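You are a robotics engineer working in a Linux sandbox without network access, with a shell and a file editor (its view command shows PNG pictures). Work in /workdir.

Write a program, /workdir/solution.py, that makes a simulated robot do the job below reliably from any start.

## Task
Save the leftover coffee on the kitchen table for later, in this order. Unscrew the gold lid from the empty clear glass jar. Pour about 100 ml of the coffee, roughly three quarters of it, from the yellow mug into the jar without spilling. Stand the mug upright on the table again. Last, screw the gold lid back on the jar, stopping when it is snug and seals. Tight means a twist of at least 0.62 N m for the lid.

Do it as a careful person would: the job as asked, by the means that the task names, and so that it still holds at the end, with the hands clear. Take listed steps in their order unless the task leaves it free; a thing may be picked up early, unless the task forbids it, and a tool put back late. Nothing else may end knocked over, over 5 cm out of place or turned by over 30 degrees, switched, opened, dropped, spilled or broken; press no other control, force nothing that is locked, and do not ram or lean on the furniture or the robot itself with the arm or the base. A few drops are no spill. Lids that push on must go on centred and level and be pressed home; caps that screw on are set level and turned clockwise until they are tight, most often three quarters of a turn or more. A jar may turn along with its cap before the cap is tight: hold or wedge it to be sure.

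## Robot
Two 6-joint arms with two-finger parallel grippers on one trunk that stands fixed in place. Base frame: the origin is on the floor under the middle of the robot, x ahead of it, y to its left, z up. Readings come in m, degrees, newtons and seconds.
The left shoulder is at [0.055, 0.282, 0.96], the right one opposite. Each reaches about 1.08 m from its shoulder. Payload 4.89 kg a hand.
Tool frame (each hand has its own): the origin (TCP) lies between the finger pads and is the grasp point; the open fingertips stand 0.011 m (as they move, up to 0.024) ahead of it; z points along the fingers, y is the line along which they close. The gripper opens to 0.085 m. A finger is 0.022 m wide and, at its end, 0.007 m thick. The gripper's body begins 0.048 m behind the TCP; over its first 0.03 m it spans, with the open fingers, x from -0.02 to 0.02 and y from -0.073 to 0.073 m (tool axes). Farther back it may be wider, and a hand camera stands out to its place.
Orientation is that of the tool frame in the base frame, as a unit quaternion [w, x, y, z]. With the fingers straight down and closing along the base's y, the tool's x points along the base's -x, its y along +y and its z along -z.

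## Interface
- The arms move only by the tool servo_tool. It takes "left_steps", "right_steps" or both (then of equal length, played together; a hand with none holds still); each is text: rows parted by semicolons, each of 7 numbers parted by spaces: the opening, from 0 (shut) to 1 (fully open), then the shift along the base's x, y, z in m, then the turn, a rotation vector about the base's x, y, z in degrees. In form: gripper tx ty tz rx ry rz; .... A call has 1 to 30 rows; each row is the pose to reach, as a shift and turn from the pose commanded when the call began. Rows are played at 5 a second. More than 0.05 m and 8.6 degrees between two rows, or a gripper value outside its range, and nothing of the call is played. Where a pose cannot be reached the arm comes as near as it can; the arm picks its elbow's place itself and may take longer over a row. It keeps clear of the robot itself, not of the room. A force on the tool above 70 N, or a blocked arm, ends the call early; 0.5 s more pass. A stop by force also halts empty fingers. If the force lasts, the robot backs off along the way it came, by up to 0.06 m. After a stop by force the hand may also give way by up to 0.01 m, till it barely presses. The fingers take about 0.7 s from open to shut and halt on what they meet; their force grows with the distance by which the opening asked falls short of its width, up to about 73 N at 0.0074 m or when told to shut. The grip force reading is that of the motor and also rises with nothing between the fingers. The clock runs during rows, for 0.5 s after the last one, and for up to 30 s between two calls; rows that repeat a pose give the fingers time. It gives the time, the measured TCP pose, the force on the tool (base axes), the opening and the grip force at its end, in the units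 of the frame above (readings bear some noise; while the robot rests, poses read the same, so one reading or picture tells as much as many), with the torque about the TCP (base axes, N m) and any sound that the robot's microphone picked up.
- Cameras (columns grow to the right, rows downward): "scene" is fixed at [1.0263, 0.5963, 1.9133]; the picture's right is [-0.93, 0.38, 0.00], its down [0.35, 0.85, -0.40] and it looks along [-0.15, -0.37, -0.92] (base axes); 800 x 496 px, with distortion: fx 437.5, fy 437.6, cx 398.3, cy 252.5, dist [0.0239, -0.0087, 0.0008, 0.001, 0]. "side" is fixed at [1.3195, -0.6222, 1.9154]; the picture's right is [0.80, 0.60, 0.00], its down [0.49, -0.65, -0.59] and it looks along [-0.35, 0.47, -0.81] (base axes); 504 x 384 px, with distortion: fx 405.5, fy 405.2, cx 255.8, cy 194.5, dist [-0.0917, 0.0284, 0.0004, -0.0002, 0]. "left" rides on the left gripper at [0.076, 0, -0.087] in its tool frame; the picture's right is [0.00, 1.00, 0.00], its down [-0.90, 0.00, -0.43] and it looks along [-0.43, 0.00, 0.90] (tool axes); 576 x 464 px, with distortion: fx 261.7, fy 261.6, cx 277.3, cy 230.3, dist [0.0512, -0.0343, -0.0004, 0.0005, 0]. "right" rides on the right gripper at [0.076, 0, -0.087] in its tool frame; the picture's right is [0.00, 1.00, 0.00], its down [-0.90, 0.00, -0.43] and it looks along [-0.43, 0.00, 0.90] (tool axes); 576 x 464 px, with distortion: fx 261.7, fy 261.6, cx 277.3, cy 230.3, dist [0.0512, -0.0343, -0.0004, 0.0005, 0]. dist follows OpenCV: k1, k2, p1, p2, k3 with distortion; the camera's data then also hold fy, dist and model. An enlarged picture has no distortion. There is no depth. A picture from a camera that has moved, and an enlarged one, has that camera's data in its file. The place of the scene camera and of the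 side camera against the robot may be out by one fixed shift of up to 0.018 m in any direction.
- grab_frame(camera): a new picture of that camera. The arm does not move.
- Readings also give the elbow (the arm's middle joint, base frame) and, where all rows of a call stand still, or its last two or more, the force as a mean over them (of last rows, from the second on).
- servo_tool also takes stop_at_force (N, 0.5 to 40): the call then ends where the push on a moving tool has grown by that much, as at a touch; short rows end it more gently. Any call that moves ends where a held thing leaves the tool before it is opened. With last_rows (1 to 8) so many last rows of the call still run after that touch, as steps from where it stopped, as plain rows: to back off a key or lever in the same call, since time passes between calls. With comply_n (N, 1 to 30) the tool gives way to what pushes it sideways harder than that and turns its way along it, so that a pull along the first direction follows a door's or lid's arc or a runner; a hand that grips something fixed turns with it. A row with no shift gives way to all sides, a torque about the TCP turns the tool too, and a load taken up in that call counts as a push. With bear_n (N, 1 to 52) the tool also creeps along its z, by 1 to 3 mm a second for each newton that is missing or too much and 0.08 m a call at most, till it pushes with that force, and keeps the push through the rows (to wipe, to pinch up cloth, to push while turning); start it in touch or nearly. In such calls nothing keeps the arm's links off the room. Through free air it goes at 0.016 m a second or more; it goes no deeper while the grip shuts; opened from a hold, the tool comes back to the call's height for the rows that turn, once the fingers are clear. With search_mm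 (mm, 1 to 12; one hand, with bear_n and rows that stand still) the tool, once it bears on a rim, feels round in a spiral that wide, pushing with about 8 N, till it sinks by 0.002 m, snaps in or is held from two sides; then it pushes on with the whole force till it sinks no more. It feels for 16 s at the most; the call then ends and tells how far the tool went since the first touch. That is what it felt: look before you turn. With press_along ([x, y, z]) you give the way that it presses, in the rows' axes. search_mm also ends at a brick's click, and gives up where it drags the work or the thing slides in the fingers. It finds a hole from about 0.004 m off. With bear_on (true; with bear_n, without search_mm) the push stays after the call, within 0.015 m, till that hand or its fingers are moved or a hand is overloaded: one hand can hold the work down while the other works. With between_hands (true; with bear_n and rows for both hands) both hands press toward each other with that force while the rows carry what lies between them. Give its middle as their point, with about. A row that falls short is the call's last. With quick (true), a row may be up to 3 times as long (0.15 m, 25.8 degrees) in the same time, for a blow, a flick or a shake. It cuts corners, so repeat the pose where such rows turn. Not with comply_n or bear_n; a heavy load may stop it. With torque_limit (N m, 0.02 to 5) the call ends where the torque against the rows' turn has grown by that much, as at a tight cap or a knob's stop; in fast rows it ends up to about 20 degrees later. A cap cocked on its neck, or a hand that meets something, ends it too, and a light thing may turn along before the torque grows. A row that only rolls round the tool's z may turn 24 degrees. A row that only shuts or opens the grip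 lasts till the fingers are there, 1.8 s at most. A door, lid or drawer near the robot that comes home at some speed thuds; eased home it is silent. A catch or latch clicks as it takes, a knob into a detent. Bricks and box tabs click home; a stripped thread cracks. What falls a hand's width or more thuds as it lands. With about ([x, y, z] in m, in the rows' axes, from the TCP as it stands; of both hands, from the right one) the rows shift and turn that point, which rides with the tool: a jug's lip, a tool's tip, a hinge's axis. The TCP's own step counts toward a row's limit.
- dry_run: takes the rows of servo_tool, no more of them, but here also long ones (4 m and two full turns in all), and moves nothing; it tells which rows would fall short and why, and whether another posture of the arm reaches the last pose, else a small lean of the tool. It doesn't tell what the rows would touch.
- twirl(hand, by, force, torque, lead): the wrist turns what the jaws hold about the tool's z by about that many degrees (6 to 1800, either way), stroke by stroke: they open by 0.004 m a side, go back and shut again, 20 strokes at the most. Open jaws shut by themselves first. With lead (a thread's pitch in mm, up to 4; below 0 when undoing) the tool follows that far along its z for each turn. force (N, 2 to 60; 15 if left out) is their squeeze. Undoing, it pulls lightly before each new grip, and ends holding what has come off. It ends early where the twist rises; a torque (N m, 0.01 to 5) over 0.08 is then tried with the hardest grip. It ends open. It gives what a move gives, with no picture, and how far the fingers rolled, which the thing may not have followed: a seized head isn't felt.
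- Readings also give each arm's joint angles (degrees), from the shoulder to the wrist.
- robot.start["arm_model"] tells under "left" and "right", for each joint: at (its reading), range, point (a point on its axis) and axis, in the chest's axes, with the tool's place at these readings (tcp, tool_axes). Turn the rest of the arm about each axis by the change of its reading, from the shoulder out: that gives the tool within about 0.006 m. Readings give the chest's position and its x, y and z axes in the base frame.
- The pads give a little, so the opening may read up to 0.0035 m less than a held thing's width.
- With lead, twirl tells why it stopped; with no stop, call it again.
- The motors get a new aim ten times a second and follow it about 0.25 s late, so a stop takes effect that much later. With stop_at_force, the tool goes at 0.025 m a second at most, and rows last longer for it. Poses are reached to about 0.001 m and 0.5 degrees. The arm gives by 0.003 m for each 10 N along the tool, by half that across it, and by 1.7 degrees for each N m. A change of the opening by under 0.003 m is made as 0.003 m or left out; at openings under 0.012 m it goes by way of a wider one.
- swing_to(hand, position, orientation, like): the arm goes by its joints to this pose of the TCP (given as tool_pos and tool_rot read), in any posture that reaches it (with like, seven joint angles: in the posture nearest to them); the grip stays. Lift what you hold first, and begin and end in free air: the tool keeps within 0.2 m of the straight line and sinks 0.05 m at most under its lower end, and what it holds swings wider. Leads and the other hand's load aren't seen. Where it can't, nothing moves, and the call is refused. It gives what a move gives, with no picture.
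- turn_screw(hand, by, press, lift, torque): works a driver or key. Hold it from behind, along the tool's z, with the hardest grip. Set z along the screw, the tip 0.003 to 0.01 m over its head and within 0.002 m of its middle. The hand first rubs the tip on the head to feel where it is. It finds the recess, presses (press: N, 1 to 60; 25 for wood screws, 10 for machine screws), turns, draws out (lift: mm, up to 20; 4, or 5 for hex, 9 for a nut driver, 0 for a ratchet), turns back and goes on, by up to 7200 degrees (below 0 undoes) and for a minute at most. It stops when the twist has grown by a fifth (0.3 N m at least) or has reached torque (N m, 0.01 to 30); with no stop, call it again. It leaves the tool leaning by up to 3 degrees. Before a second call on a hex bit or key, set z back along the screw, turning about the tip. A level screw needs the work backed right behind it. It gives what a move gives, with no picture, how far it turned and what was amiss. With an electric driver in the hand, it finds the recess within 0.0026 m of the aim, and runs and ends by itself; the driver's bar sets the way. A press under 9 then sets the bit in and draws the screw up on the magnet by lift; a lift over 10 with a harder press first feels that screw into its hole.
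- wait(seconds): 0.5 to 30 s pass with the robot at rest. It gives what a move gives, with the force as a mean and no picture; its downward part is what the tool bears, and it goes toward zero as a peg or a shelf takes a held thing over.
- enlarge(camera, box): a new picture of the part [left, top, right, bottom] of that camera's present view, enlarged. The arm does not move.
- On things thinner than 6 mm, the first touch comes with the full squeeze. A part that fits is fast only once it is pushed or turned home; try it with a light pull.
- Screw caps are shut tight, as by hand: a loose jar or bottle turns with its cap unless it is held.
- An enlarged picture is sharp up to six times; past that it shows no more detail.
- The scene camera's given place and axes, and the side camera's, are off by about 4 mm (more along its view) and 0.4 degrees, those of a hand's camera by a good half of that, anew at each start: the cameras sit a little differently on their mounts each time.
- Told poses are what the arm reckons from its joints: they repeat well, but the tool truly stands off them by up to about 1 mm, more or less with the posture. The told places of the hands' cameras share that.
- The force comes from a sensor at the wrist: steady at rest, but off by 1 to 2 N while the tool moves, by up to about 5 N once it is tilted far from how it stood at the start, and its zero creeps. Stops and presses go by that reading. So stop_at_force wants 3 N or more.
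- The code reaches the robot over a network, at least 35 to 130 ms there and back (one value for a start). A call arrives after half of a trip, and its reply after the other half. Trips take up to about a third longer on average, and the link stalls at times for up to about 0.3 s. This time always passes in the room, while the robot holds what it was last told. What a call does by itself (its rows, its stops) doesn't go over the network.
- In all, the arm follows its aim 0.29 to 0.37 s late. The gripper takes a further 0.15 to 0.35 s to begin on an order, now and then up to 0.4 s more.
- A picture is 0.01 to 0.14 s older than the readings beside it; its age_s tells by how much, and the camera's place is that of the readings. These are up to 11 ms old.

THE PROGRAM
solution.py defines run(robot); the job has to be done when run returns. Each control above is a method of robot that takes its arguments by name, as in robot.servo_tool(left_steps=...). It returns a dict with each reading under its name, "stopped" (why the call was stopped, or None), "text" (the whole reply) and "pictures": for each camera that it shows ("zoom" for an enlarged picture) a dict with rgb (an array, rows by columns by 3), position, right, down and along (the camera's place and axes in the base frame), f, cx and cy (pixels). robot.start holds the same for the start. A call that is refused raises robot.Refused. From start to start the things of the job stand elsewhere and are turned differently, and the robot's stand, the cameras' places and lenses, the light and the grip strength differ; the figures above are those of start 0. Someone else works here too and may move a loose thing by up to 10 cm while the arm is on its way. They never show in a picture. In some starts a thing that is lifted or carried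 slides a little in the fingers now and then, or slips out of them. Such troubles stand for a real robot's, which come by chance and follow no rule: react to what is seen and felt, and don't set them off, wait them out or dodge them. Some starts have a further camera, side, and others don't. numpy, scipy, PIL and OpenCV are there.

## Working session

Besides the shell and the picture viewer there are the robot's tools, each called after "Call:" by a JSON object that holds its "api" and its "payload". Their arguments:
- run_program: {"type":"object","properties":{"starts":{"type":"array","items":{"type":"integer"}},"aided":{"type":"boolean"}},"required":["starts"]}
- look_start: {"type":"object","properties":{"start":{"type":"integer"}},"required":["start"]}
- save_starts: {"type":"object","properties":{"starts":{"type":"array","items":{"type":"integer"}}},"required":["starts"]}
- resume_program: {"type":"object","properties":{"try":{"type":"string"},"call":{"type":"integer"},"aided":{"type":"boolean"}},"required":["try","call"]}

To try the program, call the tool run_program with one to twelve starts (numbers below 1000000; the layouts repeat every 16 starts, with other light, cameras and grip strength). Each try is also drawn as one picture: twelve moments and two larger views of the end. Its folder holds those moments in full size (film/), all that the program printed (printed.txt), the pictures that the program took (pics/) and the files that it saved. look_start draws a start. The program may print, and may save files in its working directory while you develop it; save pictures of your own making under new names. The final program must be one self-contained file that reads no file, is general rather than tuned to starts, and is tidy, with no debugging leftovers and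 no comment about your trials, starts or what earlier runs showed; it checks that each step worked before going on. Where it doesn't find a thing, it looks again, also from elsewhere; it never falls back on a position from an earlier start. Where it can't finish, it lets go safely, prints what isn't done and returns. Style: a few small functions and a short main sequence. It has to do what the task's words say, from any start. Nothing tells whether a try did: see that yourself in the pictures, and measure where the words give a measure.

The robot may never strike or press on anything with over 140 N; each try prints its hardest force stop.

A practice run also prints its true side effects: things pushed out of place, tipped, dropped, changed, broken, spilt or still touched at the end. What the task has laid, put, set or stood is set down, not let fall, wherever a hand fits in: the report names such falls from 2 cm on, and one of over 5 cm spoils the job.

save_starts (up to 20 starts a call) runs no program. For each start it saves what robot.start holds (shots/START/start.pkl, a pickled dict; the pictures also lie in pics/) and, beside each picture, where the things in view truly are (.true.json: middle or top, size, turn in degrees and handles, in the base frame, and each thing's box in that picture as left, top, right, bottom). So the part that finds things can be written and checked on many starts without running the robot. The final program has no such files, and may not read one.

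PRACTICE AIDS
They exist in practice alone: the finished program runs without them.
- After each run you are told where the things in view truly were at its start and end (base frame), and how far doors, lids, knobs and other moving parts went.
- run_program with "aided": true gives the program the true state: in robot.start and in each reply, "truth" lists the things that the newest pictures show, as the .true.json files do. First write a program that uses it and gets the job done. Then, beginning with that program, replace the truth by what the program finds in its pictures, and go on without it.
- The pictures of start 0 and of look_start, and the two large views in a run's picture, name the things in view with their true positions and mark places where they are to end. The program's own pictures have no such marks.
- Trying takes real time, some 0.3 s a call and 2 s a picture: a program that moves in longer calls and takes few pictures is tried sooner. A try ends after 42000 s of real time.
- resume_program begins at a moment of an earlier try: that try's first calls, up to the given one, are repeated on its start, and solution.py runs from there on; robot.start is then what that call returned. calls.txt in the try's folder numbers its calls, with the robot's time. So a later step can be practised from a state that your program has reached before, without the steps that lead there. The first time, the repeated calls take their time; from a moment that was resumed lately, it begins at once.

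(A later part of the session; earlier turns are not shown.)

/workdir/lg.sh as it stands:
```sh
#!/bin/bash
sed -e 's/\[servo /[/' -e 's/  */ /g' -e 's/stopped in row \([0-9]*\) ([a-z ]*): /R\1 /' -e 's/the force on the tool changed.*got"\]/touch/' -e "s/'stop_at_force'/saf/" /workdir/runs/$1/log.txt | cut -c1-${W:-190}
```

Call:
{"api": "resume_program", "payload": {"try": "044_start480238", "call": 80, "aided": true}}

```text
start 480238: the program ran to its end; ended at 203 s after 32 calls; force stops 0; side effects: mug table is still touched; picture: runs/046_start480238/film.png
truly, at the start (base frame, m): empty jar middle [0.75, 0.096, 0.8], turned -92.0 degrees; mug middle [0.87, -0.008, 0.8], turned 130.0 degrees; kitchen table top [0.995, -0.075, 0.75], turned 180.0 degrees; lid middle [0.749, 0.097, 0.845], turned -92.0 degrees; folded glasses middle [0.725, 0.26, 0.771], turned -118.0 degrees; sweetener box middle [0.765, -0.22, 0.778], turned 165.0 degrees; biscuit middle [0.857, -0.242, 0.778], turned 158.0 degrees; jug lid middle [0.904, -0.446, 0.929], turned to -0.0 degrees (shut 0.0, open 75.0)
truly, at the end (base frame, m): empty jar middle [0.75, 0.096, 0.8], turned -90.0 degrees; mug middle [0.889, -0.033, 0.8], turned 141.0 degrees; kitchen table top [0.995, -0.075, 0.75], turned 180.0 degrees; lid middle [0.751, -0.08, 0.759], turned -102.0 degrees; tablecloth middle [1.061, -0.111, 0.739], its own corners [[1.07, 0.41, 0.751], [0.643, -0.111, 0.654], [1.07, -0.631, 0.751], [1.347, -0.112, 0.504]], 89% lying open; teaspoon middle [1.085, 0.06, 0.756], turned -130.0 degrees; biscuit middle [0.858, -0.24, 0.778], turned 156.0 degrees; biscuit middle [0.874, -0.246, 0.778], turned 157.0 degrees; biscuit middle [0.89, -0.253, 0.778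], turned 157.0 degrees; milk carton middle [1.02, 0.15, 0.809], turned -155.0 degrees; biscuit middle [0.906, -0.259, 0.778], turned 157.0 degrees; sweetener box middle [0.765, -0.22, 0.778], turned 165.0 degrees; biscuit middle [0.923, -0.266, 0.778], turned 157.0 degrees; biscuit middle [0.939, -0.272, 0.778], turned 157.0 degrees; biscuit middle [0.955, -0.279, 0.778], turned 156.0 degrees; biscuit tray middle [0.95, -0.281, 0.765], turned 158.0 degrees
truly, parts that move: jug lid turns from 0 (shut) to 75 (open) degrees: -0 at the start, -0 to -0 on the way, -0 at the end
```

```bash
cd /workdir && cp main.py solution.py; d=$(ls runs | tail -1); echo $d; W=220 bash lg.sh $d | sed 's/jar\[[^m]*mug/mug/'
```

```text
046_start480238
[l t=144.9] p=[ 0.8804 -0.0214 0.8227] f=[-1.1 1.3 0.9] mz=0.02 o=0.0853 mug[0.87,-0.008,0.8] 130/0
[l t=146.4] p=[ 0.8803 -0.0216 0.9206] f=[-0.8 1.2 0.3] mz=-0.01 o=0.0853 mug[0.87,-0.008,0.8] 130/0
[l t=147.5] p=[ 0.8678 -0.0042 0.8932] f=[-0.7 0.7 1.1] mz=0.05 o=0.0853 mug[0.87,-0.008,0.8] 130/0
[l t=151.2] p=[ 0.8804 -0.0208 0.8233] f=[-0.9 1. 0.8] mz=0.03 o=0.0853 {saf: 8} mug[0.87,-0.008,0.8] 130/0
[l t=153.6] p=[ 0.8802 -0.0208 0.8234] f=[-1.2 1.4 1.3] mz=0.01 o=0.0731 mug[0.87,-0.008,0.8] 130/0
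[l t=154.9] p=[ 0.8801 -0.0205 0.8578] f=[-0.8 1.2 -3.5] mz=-0.01 o=0.0731 mug[0.87,-0.008,0.834] 130/0
[l t=156.7] p=[ 0.8802 -0.021 0.8577] f=[-1. 1.5 1. ] mz=0.02 o=0.0748 mug[0.872,-0.011,0.8] 130/0
[wait l t=158.3] p=[ 0.8802 -0.021 0.8577] f=[-1.1 1.6 0.8] mz=0.01 o=0.0748 {'seconds': 1.0} mug[0.872,-0.011,0.8] 130/0
RESULT (55, 0.024, 0.875) forward 4 aside -0 yaw 130.0 tilt 0
[l t=160.0] p=[ 0.8802 -0.021 0.8577] f=[-1.2 1.5 1.1] mz=0.04 o=0.0847 mug[0.872,-0.011,0.8] 130/0
[l t=161.3] p=[ 0.8803 -0.0204 0.9217] f=[-0.9 1. 0.3] mz=0.03 o=0.0847 mug[0.872,-0.011,0.8] 130/0
[l t=162.4] p=[ 0.8696 -0.0078 0.8932] f=[-1. 1.3 1.2] mz=0.04 o=0.0847 mug[0.872,-0.011,0.8] 130/0
[l t=166.1] p=[ 0.8813 -0.0231 0.8224] f=[-1.3 1.2 1.3] mz=0.05 o=0.0847 {saf: 8} mug[0.872,-0.011,0.8] 130/0
[l t=168.5] p=[ 0.8813 -0.0231 0.8223] f=[-1.5 1.2 1.7] mz=0.06 o=0.0731 mug[0.872,-0.011,0.8] 130/0
[l t=169.8] p=[ 0.8817 -0.024 0.8567] f=[-1.1 1.4 -3.2] mz=0.01 o=0.0731 mug[0.872,-0.012,0.834] 130/0
[l t=171.4] p=[ 0.8817 -0.0231 0.8573] f=[-1.2 1.1 0.6] mz=0.04 o=0.0783 mug[0.877,-0.014,0.8] 130/0
[wait l t=172.9] p=[ 0.8816 -0.0231 0.8572] f=[-1. 1.1 0.5] mz=0.02 o=0.0783 {'seconds': 1.0} mug[0.877,-0.014,0.8] 130/0
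RESULT (55, 0.024, 0.92) forward 6 aside 2 yaw 130.0 tilt 0
[l t=174.4] p=[ 0.8816 -0.0231 0.8572] f=[-1.1 1.1 0.8] mz=0.04 o=0.0853 mug[0.877,-0.014,0.8] 130/0
[l t=175.8] p=[ 0.8813 -0.023 0.9211] f=[-0.9 1.1 0.7] mz=0.01 o=0.0853 mug[0.877,-0.014,0.8] 130/0
[l t=177.3] p=[ 0.8746 -0.0109 0.8934] f=[0.2 0.6 0.6] mz=0.0 o=0.0853 mug[0.877,-0.014,0.8] 130/0
[l t=181.0] p=[ 0.8868 -0.0263 0.8222] f=[-0.2 0.7 0.8] mz=0.02 o=0.0853 {saf: 8} mug[0.877,-0.014,0.8] 130/0
[l t=183.2] p=[ 0.8868 -0.0265 0.8225] f=[-0.2 0.3 1. ] mz=0.03 o=0.0731 mug[0.877,-0.014,0.8] 130/0
[l t=184.5] p=[ 0.8875 -0.0264 0.8574] f=[-0.1 0.5 -3.5] mz=0.0 o=0.0731 mug[0.878,-0.014,0.835] 130/0
[l t=186.3] p=[ 0.8871 -0.0258 0.8582] f=[0.1 0.6 0.2] mz=0.01 o=0.0745 mug[0.888,-0.029,0.8] 134/0
[wait l t=187.8] p=[ 0.8871 -0.0259 0.8582] f=[0.1 0.6 0.1] mz=0.02 o=0.0745 {'seconds': 1.0} mug[0.888,-0.029,0.8] 134/0
RESULT (80, 0.024, 0.875) forward 19 aside -0 yaw 134.0 tilt 0
[l t=189.2] p=[ 0.8871 -0.0258 0.8582] f=[0. 0.6 0.1] mz=0.02 o=0.0853 mug[0.888,-0.029,0.8] 134/0
[l t=190.5] p=[ 0.887 -0.0265 0.9204] f=[-0.3 0.3 0.5] mz=0.0 o=0.0853 mug[0.888,-0.029,0.8] 134/0
[l t=192.2] p=[ 0.8852 -0.0253 0.8935] f=[-1.4 1.3 1.6] mz=0.06 o=0.0853 mug[0.888,-0.029,0.8] 134/0
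[l t=195.9] p=[ 0.8992 -0.0411 0.8232] f=[-1.5 1.5 1.2] mz=0.04 o=0.0853 {saf: 8} mug[0.888,-0.029,0.8] 134/0
[l t=198.1] p=[ 0.8991 -0.041 0.8232] f=[-1.7 1.7 1.5] mz=0.04 o=0.0731 mug[0.888,-0.029,0.8] 134/0
[l t=199.4] p=[ 0.899 -0.0404 0.8572] f=[-1.5 1.4 -3.1] mz=0.04 o=0.0731 mug[0.888,-0.028,0.834] 134/0
[l t=201.2] p=[ 0.8995 -0.0408 0.8573] f=[-1.2 1.4 0.9] mz=-0.01 o=0.0748 mug[0.889,-0.033,0.8] 141/0
[wait l t=202.7] p=[ 0.8995 -0.0408 0.8573] f=[-1.1 1.3 0.9] mz=-0.01 o=0.0748 {'seconds': 1.0} mug[0.889,-0.033,0.8] 141/0
RESULT (45, 0.024, 0.875) forward 3 aside -0 yaw 141.0 tilt 0
```

```bash
cd /workdir && md5sum main.py solution.py && sed -n 1,340p main.py
```

```text
c23142207e9efde0ae034c2559b91332  main.py
c23142207e9efde0ae034c2559b91332  solution.py
"""Unscrew a jar, pour 100 ml of coffee into it from a mug, and screw it shut again.

The right hand works the lid while the left hand steadies the jar. The left hand
pours while the right hand holds the jar clear of the tablecloth. Things are found
with the hands' cameras. A step that goes wrong is begun again with empty hands.
Lengths are in metres and angles in degrees.
"""
from contextlib import suppress

import numpy as np
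from scipy import ndimage, optimize
from scipy.spatial.transform import Rotation

POUR_ML, TIGHT_NM, MISHAPS = 100, 0.8, 8

UP = np.array([0.0, 0.0, 1.0])
TABLE = 0.751                               # height of the table top with its cloth
JAR_HEIGHT, JAR_WIDTH, JAR_MOUTH, JAR_BORE = 0.099, 0.073, 0.028, 0.0355
RING_HEIGHT, CAPPED_HEIGHT = 0.078, 0.102   # the gold ring on the jar's neck; the lid's top
LID_HEIGHT, LID_WIDTH = 0.015, 0.0625
MUG_HEIGHT, MUG_WIDTH, MUG_BORE, MUG_DEPTH = 0.096, 0.073, 0.0325, 0.094

CAMERA = np.array([0.076, 0.0, -0.087])     # a hand's camera in its tool frame
JAR_PITCH, JAR_LIFT, POUR_HEADING = 8, 0.018, -100
LID_REACH = np.array([0.06, -0.42, 0.0]), 0.875     # middle and radius of where the hands
MUG_REACH = np.array([0.15, 0.315, 0.0]), 0.91      # can turn the lid, take the mug and pour
POUR_REACH = np.array([0.09, 0.59, 0.0]), 0.89


class Failed(Exception):
    """A step did not work."""


# ---------------------------------------------------------------- geometry

def level(heading):
    """Level unit vector(s) toward a heading."""
    a = np.radians(heading)
    return np.stack([np.cos(a), np.sin(a), 0 * a], axis=-1)


def heading_of(vector):
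    return float(np.degrees(np.arctan2(vector[1], vector[0])))


def aim(heading, pitch):
    """Tool orientation with the fingers toward a heading and pitched down."""
    return Rotation.from_euler("ZYZ", [heading, 90 + pitch, 180], degrees=True)


def at_height(point, height):
    """The place over a point at a height above the table."""
    return np.array([point[0], point[1], TABLE + height])


def apart(a, b):
    """Level distance(s) between points."""
    return np.linalg.norm((a - b)[..., :2], axis=-1)


def within(reach, points):
    """How far points lie inside a hand's reach."""
    return reach[1] - apart(points, reach[0])


def grid(span, step):
    """All shifts within +-span along x, y and z."""
    axes = [step * np.arange(-round(s / step), round(s / step) + 1) for s in span]
    return np.stack(np.meshgrid(*axes, indexing="ij"), axis=-1)


# ------------------------------------------------------------------ vision

def sample(pic, image, points):
    """Values of an image where the camera sees these points."""
    rays = points - pic["position"]
    x, y = (rays @ pic[axis] / (rays @ pic["along"]) for axis in ("right", "down"))
    k1, k2, p1, p2, k3 = pic.get("dist", np.zeros(5))
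    r2 = np.minimum(x * x + y * y, 2.5)
    gain = 1 + r2 * (k1 + r2 * (k2 + r2 * k3))
    u = pic["cx"] + pic["f"] * (x * gain + 2 * p1 * x * y + p2 * (r2 + 2 * x * x))
    v = pic["cy"] + pic.get("fy", pic["f"]) * (y * gain + 2 * p2 * x * y + p1 * (r2 + 2 * y * y))
    return ndimage.map_coordinates(image, [v, u], order=1, mode="nearest")


def darkness(pic):
    return -np.sqrt(pic["rgb"].max(axis=2) / 255 + 0.05)


def goldness(pic):
    green, blue = pic["rgb"][..., 1].astype(float), pic["rgb"][..., 2]
    return (green - blue) / (green + blue + 20)


def fit_outline(pic, image, points, inward, span, contrast, or_falls=False):
    """Shift an outline within +-span until the image rises inward (or falls) all along it.

    Returns the shift and a score of up to 1.
    """
    def score(shifts, gap):
        places = points + shifts[..., None, :]
        rise = sample(pic, image, places + gap * inward) - sample(pic, image, places - gap * inward)
        return np.tanh((abs(rise) if or_falls else rise) / contrast).mean(axis=-1)

    pixel = np.linalg.norm(points.mean(axis=0) - pic["position"]) / pic["f"]
    step, free = max(2 * pixel, max(span) / 80), np.array(span) > 0
    shifts = grid(span, step).reshape(-1, 3)
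    best = shifts[score(shifts, step).argmax()]
    for gap in (2 * pixel, pixel):
        options = {"initial_simplex": np.vstack([best, best + step * np.eye(3)]), "xatol": 3e-5}
        best = free * optimize.minimize(lambda s: -score(free * s, gap), best,
                                        method="Nelder-Mead", options=options).x
    return best, float(score(best, 2 * pixel))


# The round things: feature, its contrast, least score, and the radii of their
# edges (negative where the feature lies outside the edge).
CIRCLES = {
    "lid": (goldness, 0.15, 0.75, [0.0307]),
    "near lid": (goldness, 0.15, 0.5, [0.0307]),
    "ring": (goldness, 0.1, 0.56, [0.0315, -0.0285]),     # gold ring on the jar's neck
    "coffee": (darkness, 0.25, 0.55, [MUG_BORE]),
    "near coffee": (darkness, 0.07, 0.5, [MUG_BORE]),
    "rim": (darkness, 0.1, 0.27, [0.0344, -0.0362]),      # the mug's white rim
    "held rim": (darkness, 0.2, 0.45, [0.0357]),          # from close by it is part lit, part shaded
}


def find_circle(pic, kind, near, span):
    """Middle of a level round thing within +-span of a point, or None."""
    feature, contrast, least, radii = CIRCLES[kind]
    out = level(np.arange(0, 360, 7.5))
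    points = near + np.vstack([abs(r) * out for r in radii])
    inward = np.vstack([-np.sign(r) * out for r in radii])
    if "lid" in kind:       # toward the camera its lower edge is the outline
        points[:, 2] -= 0.003 + 0.014 * (out @ (pic["position"] - near) > 0.01)
    shift, score = fit_outline(pic, feature(pic), points, inward, span, contrast, kind == "held rim")
    return near + shift if score > least else None


def expect(pic, kind, near, span):
    """Middle of a round thing that has to be within +-span of a point."""
    found = find_circle(pic, kind, near, span)
    if found is None or np.any(abs(found - near) > np.add(span, 0.001)):
        raise Failed(f"the {kind.split()[-1]} is not where it should be")
    return found


def find_handle(pic, mug):
    """Heading of the mug's handle: a bright bar with dark sides."""
    headings = np.arange(0, 360, 2)
    out, dark = level(headings)[:, None], darkness(pic)
    bar = at_height(mug, 0.08) + np.linspace(0.042, 0.058, 9)[:, None] * out
    middle = sample(pic, dark, bar)
    sides = sum(np.max([sample(pic, dark, bar + side * width * np.cross(UP, out))
                        for width in (0.003, 0.004, 0.005)], axis=0) for side in (-1, 1))
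    return headings[(np.median(sides - 2 * middle, axis=1) - 2 * middle.std(axis=1)).argmax()]


def find_fingers(pic, pos, rot):
    """How far the open pads seem shifted in the tool frame, and the fit's score."""
    edges = [([x, 0.0426, 0.0115], [0, 1, 0]) for x in np.linspace(-0.008, 0.008, 8)]
    edges += [([-0.011, 0.0426, z], [0, 1, 0]) for z in np.linspace(-0.018, 0.006, 8)]
    edges += [([0.011, y, 0.0115], [0, 0, -1.2]) for y in np.linspace(0.0436, 0.0476, 5)]
    edges = np.vstack([edges, np.array(edges) * [1, -1, 1]])
    shift, score = fit_outline(pic, darkness(pic), pos + rot.apply(edges[:, 0]),
                               rot.apply(edges[:, 1]), [0.009] * 3, 0.3)
    return rot.inv().apply(shift), score


def jar_ml(pic, jar):
    """What the jar holds, from the height of the dark column in a side view, or None."""
    toward = heading_of(pic["position"] - jar) + np.arange(-55, 56, 5)
    near, far, dark = JAR_BORE * level(toward), -JAR_BORE * level(toward), darkness(pic)
    foot = at_height(jar, 0.003)
    shift, foot_score = fit_outline(pic, dark, foot + near, UP, [0.008, 0.008, 0], 0.2)
    surface = foot + shift + 0.022 * UP + np.vstack([near, far])
    rise, score = fit_outline(pic, dark, surface, -UP, [0, 0, 0.016], 0.2)
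    return 1e6 * np.pi * JAR_BORE ** 2 * (0.022 + rise[2]) if min(foot_score, score) > 0.5 else None


class Table:
    """Where the things stand, and how much bare table there is around each spot."""

    STEP = 0.003

    def __init__(self):
        self.jar = self.lid = self.mug = self.handle = self.coffee_ml = self.spots = self.room = None

    def chart(self, views):
        """Tell the table top from the floor by colour, and from raised things by parallax."""
        self.spots = at_height((self.jar + self.mug) / 2, 0) + grid([0.3, 0.3, 0], self.STEP)[:, :, 0]
        first, second = (np.log([ndimage.gaussian_filter(sample(pic, colour + 20.0, self.spots), 1)
                                 for colour in np.moveaxis(pic["rgb"], 2, 0)]) for pic in views)
        change, red = first - second, first[0] - first[1]
        raised = abs(change - np.median(change, axis=(1, 2), keepdims=True)).max(axis=0) > 0.12
        for pic in views:       # the jar is no obstacle to itself
            for lean in (0, 0.15, 0.3):
                raised &= apart(self.spots, self.jar + lean * (self.jar - pic["position"])) > 0.055
        floor = red - np.percentile(red, 30) > 0.42
        taken = ndimage.binary_opening(raised | floor, np.ones((2, 2)))
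        self.room = self.STEP * ndimage.distance_transform_edt(np.pad(~taken, 1))[1:-1, 1:-1]

    def mug_gap(self, points):
        """Level distance(s) to the mug's body or handle."""
        return np.minimum(apart(points, self.mug) - MUG_WIDTH / 2,
                          apart(points, self.mug + 0.056 * level(self.handle)) - 0.012)

    def best_spot(self, near, *margins):
        """The spot nearest to a point at which all margins hold."""
        margin = np.min(margins, axis=0)
        cost = apart(self.spots, near) - 20 * np.minimum(margin, 0)
        best = np.unravel_index(cost.argmin(), cost.shape)
        if margin[best] < -0.015:
            raise Failed("there is no free spot on the table")
        return self.spots[best]


# -------------------------------------------------------------------- arms

class Arm:
    """One arm, moved by absolute poses. Both arms share the newest readings."""

    def __init__(self, robot, side, readings):
        self.robot, self.side, self.readings = robot, side, readings
        self.sign = 1 if side == "left" else -1
        self.width, self.home = 1.0, None
        self.view = aim(-55 * self.sign, 64.5)      # turns the camera straight down
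        self.camera_error, self.camera_score = np.zeros(3), 0.56

    def read(self, name):
        return np.array(self.readings[f"{self.side}_{name}"])

    @property
    def pos(self):
        return self.read("tool_pos")

    @property
    def rot(self):
        return Rotation.from_quat(np.roll(self.read("tool_rot"), -1))

    def call(self, control, **arguments):
        try:
            reply = getattr(self.robot, control)(**arguments)
        except self.robot.Refused as refusal:
            raise Failed(f"the {self.side} arm refused ({refusal})") from refusal
        self.readings.update(reply)
        return reply

    def play(self, poses, **options):
        """Pass through poses, five a second. False if the motion was stopped."""
        pos, rot = self.pos, self.rot
        for first in range(0, len(poses), 30):
            part = poses[first:first + 30]
            rows = ([self.width, *(p - pos), *(r * rot.inv()).as_rotvec(degrees=True)] for p, r in part)
            steps = ";".join(" ".join(f"{value:.5f}" for value in row) for row in rows)
            pos, rot = part[-1]
            stopped = self.call("servo_tool", **{self.side + "_steps": steps}, **options)["stopped"]
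            if stopped or np.linalg.norm(self.pos - pos) > 0.015:
                return False
        return True

    def reach(self, pos=None, rot=None, step=0.03, turn=8, **options):
        """Go straight toward a pose. False if the motion was stopped."""
        shift = np.zeros(3) if pos is None else pos - self.pos
        spin = np.zeros(3) if rot is None else (rot * self.rot.inv()).as_rotvec(degrees=True)
        rows = int(max(np.linalg.norm(shift) / step, np.linalg.norm(spin) / turn)) + 1
        return self.play([(self.pos + part * shift, Rotation.from_rotvec(part * spin, degrees=True) * self.rot)
                          for part in np.arange(1, rows + 1) / rows], **options)

    def move(self, pos=None, rot=None, **options):
        """Go straight to a pose through free air."""
        if not self.reach(pos, rot, **options):
            raise Failed(f"the {self.side} arm did not get there ({self.readings['stopped'] or 'out of reach'})")

    def stand_by(self, sideways):
        """Swing clear of the things, into the posture for grasping from the side or from above."""
        rot = aim(-12 * self.sign, JAR_PITCH) if sideways else self.view
        joints = [14, 43, 0, 112, 60, -84, 0] if sideways else [14, 30, 0, 90, 140, 65, 140]
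        if self.pos[2] < TABLE + 0.24:
            self.reach(at_height(self.pos, 0.25))
        for aside in (0.26, 0.33, 0.4):
            place = np.array([0.58, aside * self.sign, 1.08])
            with suppress(Failed):
                self.call("swing_to", hand=self.side, position=place.tolist(),
                          orientation=np.roll(rot.as_quat(), 1).tolist(), like=joints)
                return
            self.reach(place)
        raise Failed(f"the {self.side} arm cannot change its posture")

    def grip(self, width):
        self.width = width
        self.play([(self.pos, self.rot)] * 2)

    def holds(self, width):
        return self.width == 0 and abs(self.read("opening") - width) < 0.004

    def grasp(self, pos, rot, width):
        """Feel forward to a pose and shut the hand on a thing that wide."""
        if self.reach(pos, rot, step=0.005, stop_at_force=8):
            self.grip(0)
            self.home = self.pos, self.rot
        if not self.holds(width):
            raise Failed(f"the {self.side} hand missed its grasp")

    def set_down(self, pos, rot):
        """Lower the held thing until it rests on something, at about this pose."""
        self.move(np.append(pos[:2], max(self.pos[2], pos[2] + 0.01)), rot, step=0.02, turn=5)
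        if self.pos[2] > pos[2] + 0.05:
            self.move(pos + 0.045 * UP, rot, step=0.015)
        if self.reach(pos - 0.012 * UP, rot, step=0.003, stop_at_force=4) or self.read("opening") < 0.05:
            raise Failed(f"the {self.side} hand did not feel its load come to rest")
        self.home = self.pos, self.rot

    def let_go(self):
        """Open the hand and draw it back along its fingers."""
        self.grip(1)
        self.home = None
        self.move(self.pos - self.rot.apply(UP) * [0.16, 0.16, 0.08] + 0.02 * UP)

    def recover(self):
        """Put back what the hand still carries, and get it clear."""
        with suppress(Failed):
            carrying = self.home and self.width == 0 and self.read("opening") > 0.05
            if carrying and np.linalg.norm(self.pos - self.home[0]) > 0.005:
                self.set_down(*self.home)
        with suppress(Failed):
            if self.home or self.pos[2] < TABLE + 0.2:
                self.let_go()

    def look(self):
        """A picture of the hand's camera."""
        pic = dict(self.call("grab_frame", camera=self.side)["pictures"][self.side])
        pic.update({key: np.array(pic[key]) for key in ("position", "right", "down", "along")})
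        if self.width == 1 and pic["along"][2] < -0.98:     # the open fingers tell the camera's true place
            error, score = find_fingers(pic, self.pos, self.rot)
            if score > self.camera_score:
                self.camera_error, self.camera_score = error, score
        pic["position"] = pic["position"] - self.rot.apply(self.camera_error)
        return pic
```

```bash
cd /workdir && sed -n 340,680p main.py
```

```text
        return pic

    def look_from(self, place, rot=None):
        """A picture from a place, or from as near as the arm gets."""
        rot = self.view if rot is None else rot
        self.reach(place - rot.apply(CAMERA), rot, step=0.04 if self.width else 0.02, turn=8 if self.width else 5)
        return self.look()


def search(arm, kind, near, rot=None):
    """Find a round thing from straight above, looking around its last place if need be."""
    for offset in ([0, 0, 0.23], [0, 0, 0.38], [0.1, 0, 0.38], [0, -0.15, 0.38], [0, 0.15, 0.38], [-0.1, 0, 0.38]):
        place, view = near, near + offset
        for _ in range(4):
            pic = arm.look_from(at_height(view, max(view[2] - TABLE, 0.32)), rot)
            found = find_circle(pic, kind, place, [0.02, 0.02, 0])
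            if found is None:
                found = find_circle(pic, kind, place, [0.8 * (pic["position"][2] - near[2])] * 2 + [0])
            if found is None:
                break
            if apart(found, view) < 0.02 and view[2] - near[2] < 0.3:
                return found, pic
            place, view = found, found + 0.23 * UP
    raise Failed(f"the {kind} is not to be seen")


# --------------------------------------------------------------------- jar

def jar_heading(hand, table):
    """A hand's heading to the jar, turned as far as it takes to miss the mug."""
    outline = np.array([[0.02, 0.05], [0, 0.052], [-0.02, 0.058], [-0.04, 0.072], [-0.06, 0.077],
                        [-0.09, 0.077], [-0.12, 0.077], [-0.16, 0.077], [-0.1, 0], [-0.2, 0]])

    def cost(heading):
        points = [table.jar + ahead * level(heading) + side * aside * level(heading + 90)
                  for ahead, aside in outline for side in (-1, 1)]
        return abs(heading - best) + 1e4 * max(0, 0.012 - table.mug_gap(np.array(points)).min())

    best = heading_of(table.jar - [0.3, 0.11 + 0.09 * hand.sign, 0])
    return min(best + np.arange(-48, 43, 3), key=cost) if hand.side == "left" else best


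def hold_jar(hand, eye, table, kind, view=None):
    """Take the jar by its side with one hand, under the other hand's camera. Returns the heading."""
    table.jar, _ = search(eye, kind, at_height(table.jar, CAPPED_HEIGHT if kind == "lid" else RING_HEIGHT), view)
    heading = jar_heading(hand, table)
    ahead, rot = level(heading), aim(heading, JAR_PITCH)
    grasp = at_height(table.jar, 0.059) - 0.003 * ahead
    for back, above in ((0.17, 0.14), (0.065, 0.015)):
        hand.move(grasp - back * ahead + above * UP, rot)
        expect(eye.look(), kind, table.jar, [0.003, 0.003, 0])
    hand.grasp(grasp, rot, JAR_WIDTH)
    draw_jar_near(hand, table)
    return heading


def draw_jar_near(hand, table):
    """Stand the held jar where both hands can work on it and the mug is out of the way."""
    def margins(points):
        lid = [] if table.lid is None else [apart(points, table.lid) - 0.12]
        return [within(LID_REACH, points), within(POUR_REACH, points), table.mug_gap(points) - 0.065, *lid]

    if min(margins(table.jar)) > -0.005:
        return
    spot = table.best_spot(table.jar, table.room - 0.048, *margins(table.spots))
    shift = (spot - table.jar) * [1, 1, 0]
    blocked = table.mug_gap(table.jar + np.outer(np.linspace(0.1, 1, 10), shift)).min() < 0.05
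    pos, rot = hand.home
    hand.move(pos + (0.12 if blocked else JAR_LIFT) * UP, step=0.015)
    hand.set_down(pos + shift, rot)
    table.jar = table.jar + shift
    if hand.pos[2] > pos[2] + 0.005 or not hand.holds(JAR_WIDTH):
        raise Failed("the jar has slid down in the fingers")


def lift_jar(right, left, table, view):
    """Hold the open jar clear of the tablecloth. Returns where its ring then is."""
    hold_jar(right, left, table, "ring", view)
    low = expect(left.look(), "ring", table.jar, [0.015] * 3)
    right.move(right.pos + JAR_LIFT * UP, step=0.006)
    pic = left.look()
    if expect(pic, "ring", low + 0.012 * UP, [0.015] * 3)[2] < low[2] + JAR_LIFT - 0.005:
        raise Failed("the jar has slid down in the fingers")
    return expect(pic, "ring", table.jar + JAR_LIFT * UP, [0.015, 0.015, 0])


# --------------------------------------------------------------------- lid

def take_lid(right, lid, heading):
    """Find the lid near a place and grip it from above. Returns where it is."""
    lid, _ = search(right, "lid", lid)
    rot = aim(heading(lid), 90)
    right.move(lid + 0.06 * UP, rot)
    expect(right.look(), "near lid", lid, [0.004, 0.004, 0])
    right.grasp(lid + 0.008 * UP, rot, LID_WIDTH)
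    return lid


def lid_heading(table, lid):
    """The right hand's heading over the lid, with its camera away from the nearest tall thing."""
    away = lid - min(table.mug, table.jar, key=lambda thing: apart(thing, lid))
    return float(np.clip(heading_of(away) % 360, 120, 225))


def turn_lid(right, degrees, rise=0.0, rate=8, **options):
    """Roll the right hand about the vertical. False if the motion was stopped."""
    rot = Rotation.from_euler("z", degrees, degrees=True) * right.rot
    return right.reach(right.pos + rise * UP, rot, turn=rate, **options)


def regrip_lid(right, pos, heading):
    """Open a little, roll back to a heading and grip the lid again."""
    if right.holds(LID_WIDTH):
        right.grip(0.86)
        right.move(pos, aim(heading, 90))
        right.move(pos)         # a side load on the lid leaves the first move off centre
        right.grip(0)
    right.home = right.pos, right.rot
    if not right.holds(LID_WIDTH):
        raise Failed("the lid is no longer between the fingers")


def lid_lifts(left, right):
    """Pull lightly on the lid. True if it comes off."""
    if right.reach(right.pos + 0.012 * UP, step=0.002, stop_at_force=6):
        return True
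    left.move(*left.home)       # the pull has raised the jar a little
    return False


def unscrew(left, right, table):
    """Undo the lid in quarter turns until it lifts off."""
    heading = hold_jar(left, right, table, "lid") + 135
    table.jar = take_lid(right, at_height(table.jar, CAPPED_HEIGHT), lambda lid: heading)
    for stroke in range(8):
        if lid_lifts(left, right):      # the pull also keeps it from jamming at the thread's end
            return
        turn_lid(right, 90, rise=0.001, torque_limit=0.5 if stroke else 3)
        if lid_lifts(left, right):      # a lid that has come free is not let go
            return
        regrip_lid(right, at_height(table.jar, CAPPED_HEIGHT + 0.009 + 0.0008 * min(stroke, 3)), heading)
    raise Failed("the lid does not come off")


def lay_lid(right, table):
    """Set the lid down on a free spot."""
    right.move(at_height(right.pos, CAPPED_HEIGHT + 0.04))
    spot = table.best_spot(table.jar + [0, -0.18, 0], table.room - 0.06, within(LID_REACH, table.spots),
                           table.mug_gap(table.spots) - 0.08, table.jar[1] - 0.15 - table.spots[..., 1])
    right.set_down(at_height(spot, LID_HEIGHT + 0.008), aim(lid_heading(table, spot), 90))
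    table.lid = spot
    right.let_go()


def seat_lid(right, table, heading):
    """Fetch the lid and set it level over the jar's neck, feeling for the middle if it lands on the rim."""
    table.jar, _ = search(right, "ring", at_height(table.jar, RING_HEIGHT))
    table.lid = take_lid(right, table.lid, lambda lid: lid_heading(table, lid))
    on_table, seat = right.home, at_height(table.jar, CAPPED_HEIGHT + 0.014)
    right.move(at_height(right.pos, CAPPED_HEIGHT + 0.04))
    right.set_down(seat, aim(heading + 225, 90))
    for feeling in ({}, {"search_mm": 8}):
        if right.pos[2] > seat[2]:
            right.play([(right.pos, right.rot)] * 10, bear_n=6, **feeling)
    if right.pos[2] > seat[2]:
        right.home = on_table
        right.move(at_height(right.pos, CAPPED_HEIGHT + 0.04))
        raise Failed("the lid does not go over the jar's neck")


def tighten(right, heading):
    """Turn the lid clockwise until it resists, then on in small steps until it is tight."""
    for stroke in range(8):
        if not turn_lid(right, -87, rate=6 if stroke < 2 else 3, bear_n=5, torque_limit=0.3):
            break
        regrip_lid(right, at_height(right.pos, CAPPED_HEIGHT + 0.008), heading + 225)
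    if stroke < 2:
        raise Failed("the lid jams before it is down")
    for _ in range(15):
        turn_lid(right, -2, rate=1)
        if right.read("torque")[2] > TIGHT_NM:
            print(f"The lid is tight at {right.read('torque')[2]:.2f} N m.")
            return
    raise Failed("the lid does not get tight")


# --------------------------------------------------------------------- mug

def mug_ml(depth, tilt=0):
    """What the mug holds with the coffee that far under its lip, at a tilt."""
    x = (np.arange(200) + 0.5) / 100 * MUG_BORE - MUG_BORE
    deep = np.maximum(MUG_DEPTH - depth - (MUG_BORE - x) * np.tan(np.radians(tilt)), 0)
    return 1e6 * np.sum(2 * np.sqrt(MUG_BORE ** 2 - x ** 2) * deep) * MUG_BORE / 100


def brim_tilt(ml):
    """The tilt at which that much coffee stands at the mug's lip."""
    return min(np.arange(20, 88, 0.1), key=lambda tilt: abs(mug_ml(0, tilt) - ml))


class HeldMug:
    """How the mug sits in the left hand and how full it is, seen while it is near upright."""

    def __init__(self, left):
        pic, ahead = left.look(), left.rot.apply(UP)
        rim = expect(pic, "held rim", left.pos + 0.008 * UP, [0.012, 0.012, 0.028])
        if rim[2] < left.pos[2] + 0.012 or not left.holds(MUG_WIDTH):
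            raise Failed("the mug has slid down in the fingers")
        axis = rim - expect(pic, "near coffee", rim - 0.06 * UP, [0.02, 0.02, 0.036])
        self.ml = mug_ml(np.linalg.norm(axis))
        self.pitch = np.degrees(np.arcsin(-ahead[2]) - np.arctan2(axis @ level(heading_of(ahead)), axis[2]))
        self.rim = left.rot.inv().apply(rim - left.pos)
        self.lip = self.rim + aim(0, self.pitch).inv().apply([0.035, 0, 0])

    def standing(self, place, heading):
        """Tool pose for the mug standing on the table."""
        rot = aim(heading, self.pitch)
        return at_height(place, MUG_HEIGHT) - rot.apply(self.rim), rot

    def tilted(self, tilt):
        return aim(POUR_HEADING, self.pitch + tilt)

    def pouring(self, jar, tilt, gap=0.012, short=0.008):
        """Tool pose for the mug tilted over the lifted jar, with a gap between its wall and the mouth."""
        rot, t = self.tilted(tilt), np.radians(tilt)
        height = JAR_LIFT + JAR_HEIGHT + (gap + (JAR_MOUTH - short) * np.cos(t)) / np.sin(t)
        return at_height(jar, height) - short * level(POUR_HEADING) - rot.apply(self.lip), rot


def take_mug(left, table):
    """Grasp the mug from above and behind, with its handle under the palm, and lift it."""
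    table.mug, pic = search(left, "coffee", at_height(table.mug, 0.04))
    table.handle = find_handle(pic, table.mug)
    heading = -50 + np.clip((table.handle - 130 + 180) % 360 - 180, -90, 90) * 0.7
    heading = min(heading, heading_of(table.mug - MUG_REACH[0]) - 8)    # the wrist turns no farther
    pitch = np.interp(within(MUG_REACH, table.mug), [0, 0.04], [45, 55])
    grasp, rot = at_height(table.mug, MUG_HEIGHT - 0.024), aim(heading, pitch)
    left.move(grasp + 0.06 * UP - 0.02 * level(heading), rot)
    expect(left.look(), "rim", at_height(table.mug, MUG_HEIGHT), [0.005, 0.005, 0.015])
    left.grasp(grasp, rot, MUG_WIDTH)
    left.move(grasp + 0.13 * UP, rot, step=0.012)
    return HeldMug(left)


def tip_out(left, jar, mug, keep_ml):
    """Pour all but so much in one brisk tilt, since a thin stream would cling to the mug's wall."""
    first, last = brim_tilt(mug.ml), brim_tilt(keep_ml - 10)    # 10 ml are still running at the end
    tilts = [*np.arange(first - 2, last, 7), *[last] * 7, *np.arange(last - 8, first - 17, -8)]
    upright = left.pos, left.rot
    if left.reach(*mug.pouring(jar, first - 9), step=0.01, turn=3):
        left.play([mug.pouring(jar, tilt) for tilt in tilts])
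    left.move(*upright, step=0.015, turn=4)


# ------------------------------------------------------------------- steps

def stand_clear(left, right, table):
    right.stand_by(sideways=False)
    left.stand_by(sideways=True)


def survey(left, right, table):
    """Find the jar and the mug, and chart the bare table around them."""
    left.stand_by(sideways=True)
    middle = at_height([0.8, 0.0], 0.04)
    pic = right.look_from(at_height(middle, 0.47))
    guess = find_circle(pic, "coffee", middle, [0.3, 0.3, 0])
    table.mug, close = search(right, "coffee", middle if guess is None else guess)
    table.handle = find_handle(close, table.mug)
    middle = at_height(middle, CAPPED_HEIGHT)
    guess = find_circle(pic, "lid", middle, [0.3, 0.3, 0])
    table.jar, _ = search(right, "lid", middle if guess is None else guess)
    above = at_height((table.jar + table.mug) / 2, 0.47)
    table.chart([right.look_from(above + shift) for shift in ([-0.01, -0.03, 0], [-0.05, -0.11, 0])])


def open_jar(left, right, table):
    """Take the lid off the jar if it is on, and see that it lies on the table."""
    stand_clear(left, right, table)
    ring = at_height(table.jar, RING_HEIGHT)
    if find_circle(right.look_from(ring + 0.25 * UP), "ring", ring, [0.12, 0.12, 0]) is None:
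        unscrew(left, right, table)
        lay_lid(right, table)
        left.let_go()
    table.lid, _ = search(right, "lid", at_height(table.jar if table.lid is None else table.lid, LID_HEIGHT))


def pour(left, right, table):
    """Pour the coffee, measure it in the jar and top it up if it is too little."""
    right.stand_by(sideways=True)
    left.stand_by(sideways=False)
    mug = take_mug(left, table)
    table.coffee_ml = table.coffee_ml or mug.ml
    for extra_ml in (0, 5, 10):
        ring = lift_jar(right, left, table, mug.tilted(min(brim_tilt(mug.ml) - 15, 42)))
        left.move(rot=mug.tilted(0), turn=5)
        tip_out(left, ring, HeldMug(left), table.coffee_ml - POUR_ML - extra_ml)
        right.set_down(*right.home)
        right.let_go()
        poured = jar_ml(right.look(), ring) or table.coffee_ml - HeldMug(left).ml
        print(f"The jar holds {poured:.0f} ml of coffee.")
        if poured > 0.9 * POUR_ML:
            return
    raise Failed("too little coffee was poured")


def stand_mug(left, right, table):
    """Set the mug down where it was, and see that it stands upright."""
    if left.holds(MUG_WIDTH):
        left.set_down(*HeldMug(left).standing(table.mug, heading_of(left.home[1].apply(UP))))
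        left.let_go()
    table.mug, _ = search(left, "rim", at_height(table.mug, MUG_HEIGHT))


def close_jar(left, right, table):
    """Screw the lid on. One that sits askew from a first go is taken off again."""
    open_jar(left, right, table)
    heading = hold_jar(left, right, table, "ring")
    seat_lid(right, table, heading)
    tighten(right, heading)
    right.let_go()
    expect(right.look(), "near lid", at_height(table.jar, CAPPED_HEIGHT), [0.01, 0.01, 0])
    left.let_go()


def run(robot):
    readings, table = dict(robot.start), Table()
    left, right = Arm(robot, "left", readings), Arm(robot, "right", readings)
    steps, mishaps = [survey, open_jar, pour, stand_mug, close_jar, stand_clear], 0
    while steps and mishaps < MISHAPS:
        try:
            steps[0](left, right, table)
            steps.pop(0)
        except Failed as problem:
            mishaps += 1
            print(f"Mishap: {problem}.")
            right.recover()
            left.recover()
    if steps:
        print("Not done:", ", ".join(step.__name__.replace("_", " ") for step in steps))
```

```bash
cd /workdir && cat exp3.py && cat dev.py | head -80 && sed -n 70,86p runs/044_start480238/calls.txt | cut -c1-200 && sed -n 60,100p runs/044_start480136/calls.txt | cut -c1-140
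```

```text
def run(robot):
    readings = dict(robot.start)
    left = Arm(robot, "left", readings)
    def mug():
        m = [t for t in readings["truth"] if t["name"] == "mug"][0]
        return np.array(m["centre"]) - 0.0158 * level(m["yaw"]), m["yaw"], m["tilt"]
    def take(pitch=55, depth=0.024, deeper=0.0, heading=None):
        c, yaw, _ = mug(); h = yaw - 180 if heading is None else heading
        grasp, rot = at_height(c, MUG_HEIGHT - depth) + deeper * level(h), aim(h, pitch)
        left.grip(1); left.move(at_height(left.pos, 0.17)); left.move(grasp + 0.07 * UP - 0.02 * level(h), rot)
        left.grasp(grasp, rot, MUG_WIDTH); return c, h
    def landed(c, h, tag):
        left.call("wait", seconds=1.0); d, yaw, tilt = mug()
        log("RESULT", tag, f"forward {(d - c) @ level(h) * 1000:.0f} aside {(d - c) @ level(h + 90) * 1000:.0f} yaw {yaw} tilt {tilt}")
        return tilt < 20
    exec(EXP)


# ======== development logging ========
np.set_printoptions(precision=4, suppress=True, linewidth=200)
LOG = open("log.txt", "w")
def log(*a): print(*a, file=LOG, flush=True)
N = [0]; SEEN = {}
_call = Arm.call
def _logged(s, control, **k):
    try: r = _call(s, control, **k)
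    except Exception as e:
        log("REFUSED", control, s.side, e); raise
    T = {t["name"]: t for t in r.get("truth") or []}
    tr = [f"{n[-3:]}{T[n]['centre']} {T[n]['yaw']:.0f}/{T[n]['tilt']}".replace(", ", ",") for n in ("empty jar", "lid", "mug") if n in T]
    for n, t in T.items():
        if n in ("empty jar", "lid", "mug", "biscuit") or "centre" not in t: continue
        if n in SEEN and np.linalg.norm(np.array(t["centre"]) - SEEN[n]) > 0.0015: log("     MOVED", n, SEEN[n], t["centre"]); del SEEN[n]
        SEEN.setdefault(n, np.array(t["centre"]))
    if control in ("grab_frame", "enlarge"):
        N[0] += 1; log(f"  pic {s.side[0]} #{N[0]}"); return r
    extra = [l[:230] for l in r["text"].split("\n") if not l.startswith(("t:", "left_", "right_", "chest")) and "joints allow" not in l]
    o = {a: b for a, b in k.items() if not a.endswith("steps") and a not in ("hand", "position", "orientation", "like")}
    log(f"[{control[:5]} {s.side[0]} t={r.get('t')}] p={s.pos} f={s.read('ft_force')} mz={s.read('torque')[2]} o={s.read('opening')}", o or "", extra or "", *tr)
    return r
Arm.call = _logged
_fit = fit_outline
LAST = [0]
def fit_outline(*a):
    r = _fit(*a); LAST[0] = r[1]; return r
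def _wrap(name, show=None):
    f = globals()[name]
    def g(*a, **k):
        if not show: log("==", name)
        r = f(*a, **k)
        if show: log("    ", name, *show(a, r))
        return r
    globals()[name] = g
_wrap("find_circle", lambda a, r: (a[1], r, round(LAST[0], 2)))
_wrap("jar_ml", lambda a, r: (r and round(r, 1), round(LAST[0], 2)))
_wrap("find_handle", lambda a, r: (r,))
_wrap("find_fingers", lambda a, r: (np.round(r[0] * 1000, 1), round(r[1], 2)))
for _n in "hold_jar unscrew lay_lid take_mug tip_out seat_lid tighten".split(): _wrap(_n)
_init = HeldMug.__init__
def _held(s, *a):
    _init(s, *a); log(f"     HELD ml={s.ml:.1f} pitch={s.pitch:.1f} rim={s.rim}")
HeldMug.__init__ = _held

_recover = Arm.recover
def _rec(s): log("== recover", s.side); _recover(s)
Arm.recover = _rec
70 122.0 s grab_frame
71 123.2 s servo_tool
72 127.1 s swing_to
73 129.1 s servo_tool
74 133.1 s swing_to
75 136.0 s servo_tool
76 136.1 s grab_frame
77 137.5 s servo_tool
78 137.6 s grab_frame
79 141.0 s servo_tool
80 143.4 s servo_tool
81 145.9 s servo_tool
82 148.0 s servo_tool
83 149.8 s servo_tool
84 150.7 s swing_to
85 152.4 s swing_to
86 155.2 s servo_tool
60 96.6 s servo_tool
61 97.5 s servo_tool
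62 100.2 s servo_tool
63 101.9 s servo_tool
64 106.2 s servo_tool
65 107.7 s servo_tool
66 109.2 s servo_tool
67 110.7 s servo_tool
68 112.6 s servo_tool
69 117.1 s servo_tool
70 117.1 s grab_frame
71 118.3 s servo_tool
72 122.0 s swing_to
73 123.9 s servo_tool
74 127.9 s swing_to
75 130.8 s servo_tool
76 130.9 s grab_frame
77 132.3 s servo_tool
78 132.4 s grab_frame
79 135.8 s servo_tool
80 138.1 s servo_tool
81 140.7 s servo_tool
82 141.6 s servo_tool
83 143.5 s servo_tool
84 148.2 s servo_tool
85 150.2 s servo_tool
86 152.1 s servo_tool
87 153.0 s swing_to
88 154.5 s servo_tool
89 156.4 s swing_to
90 159.4 s servo_tool
91 159.5 s grab_frame
92 161.2 s servo_tool
93 161.2 s grab_frame
94 162.9 s servo_tool
95 163.0 s grab_frame
96 164.2 s servo_tool
97 164.3 s grab_frame
98 166.4 s servo_tool
99 166.5 s grab_frame
100 168.9 s servo_tool
```

```bash
cd /workdir && ls runs | tail -30 && cat runs/044_start480238/printed.txt && cat runs/044_start480136/printed.txt && ls runs/044_start480238 runs/044_start480238/film
```

```text
040_start320102
040_start320119
040_start320136
040_start320153
040_start320170
040_start320187
040_start320204
040_start320221
040_start320238
040_start320255
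041_start320187
042_start320187
043_start160051
043_start320187
043_start69
043_start94
044_start480000
044_start480017
044_start480034
044_start480051
044_start480085
044_start480102
044_start480136
044_start480170
044_start480187
044_start480221
044_start480238
044_start480255
045_start480238
046_start480238
Mishap: the left arm did not get there (stopped in row 9 (left hand): the held thing left the tool; the commanded pose is now the measured one).
Mishap: the coffee is not to be seen.
Mishap: the coffee is not to be seen.
Mishap: the coffee is not to be seen.
Mishap: the coffee is not to be seen.
Mishap: the coffee is not to be seen.
Mishap: the coffee is not to be seen.
Mishap: the coffee is not to be seen.
Not done: pour, stand mug, close jar, stand clear
Mishap: the left arm did not get there (stopped in row 11 (left hand): the held thing left the tool; the commanded pose is now the measured one).
Mishap: the coffee is not to be seen.
Mishap: the coffee is not to be seen.
Mishap: the coffee is not to be seen.
Mishap: the coffee is not to be seen.
Mishap: the coffee is not to be seen.
Mishap: the coffee is not to be seen.
Mishap: the coffee is not to be seen.
Not done: pour, stand mug, close jar, stand clear
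runs/044_start480238:
calls.txt
film
film.png
pics
printed.txt
solution.py

runs/044_start480238/film:
00_0s.png
01_22s.png
02_41s.png
03_62s.png
04_79s.png
05_96s.png
06_111s.png
07_136s.png
08_163s.png
09_192s.png
10_231s.png
11_270s.png
```

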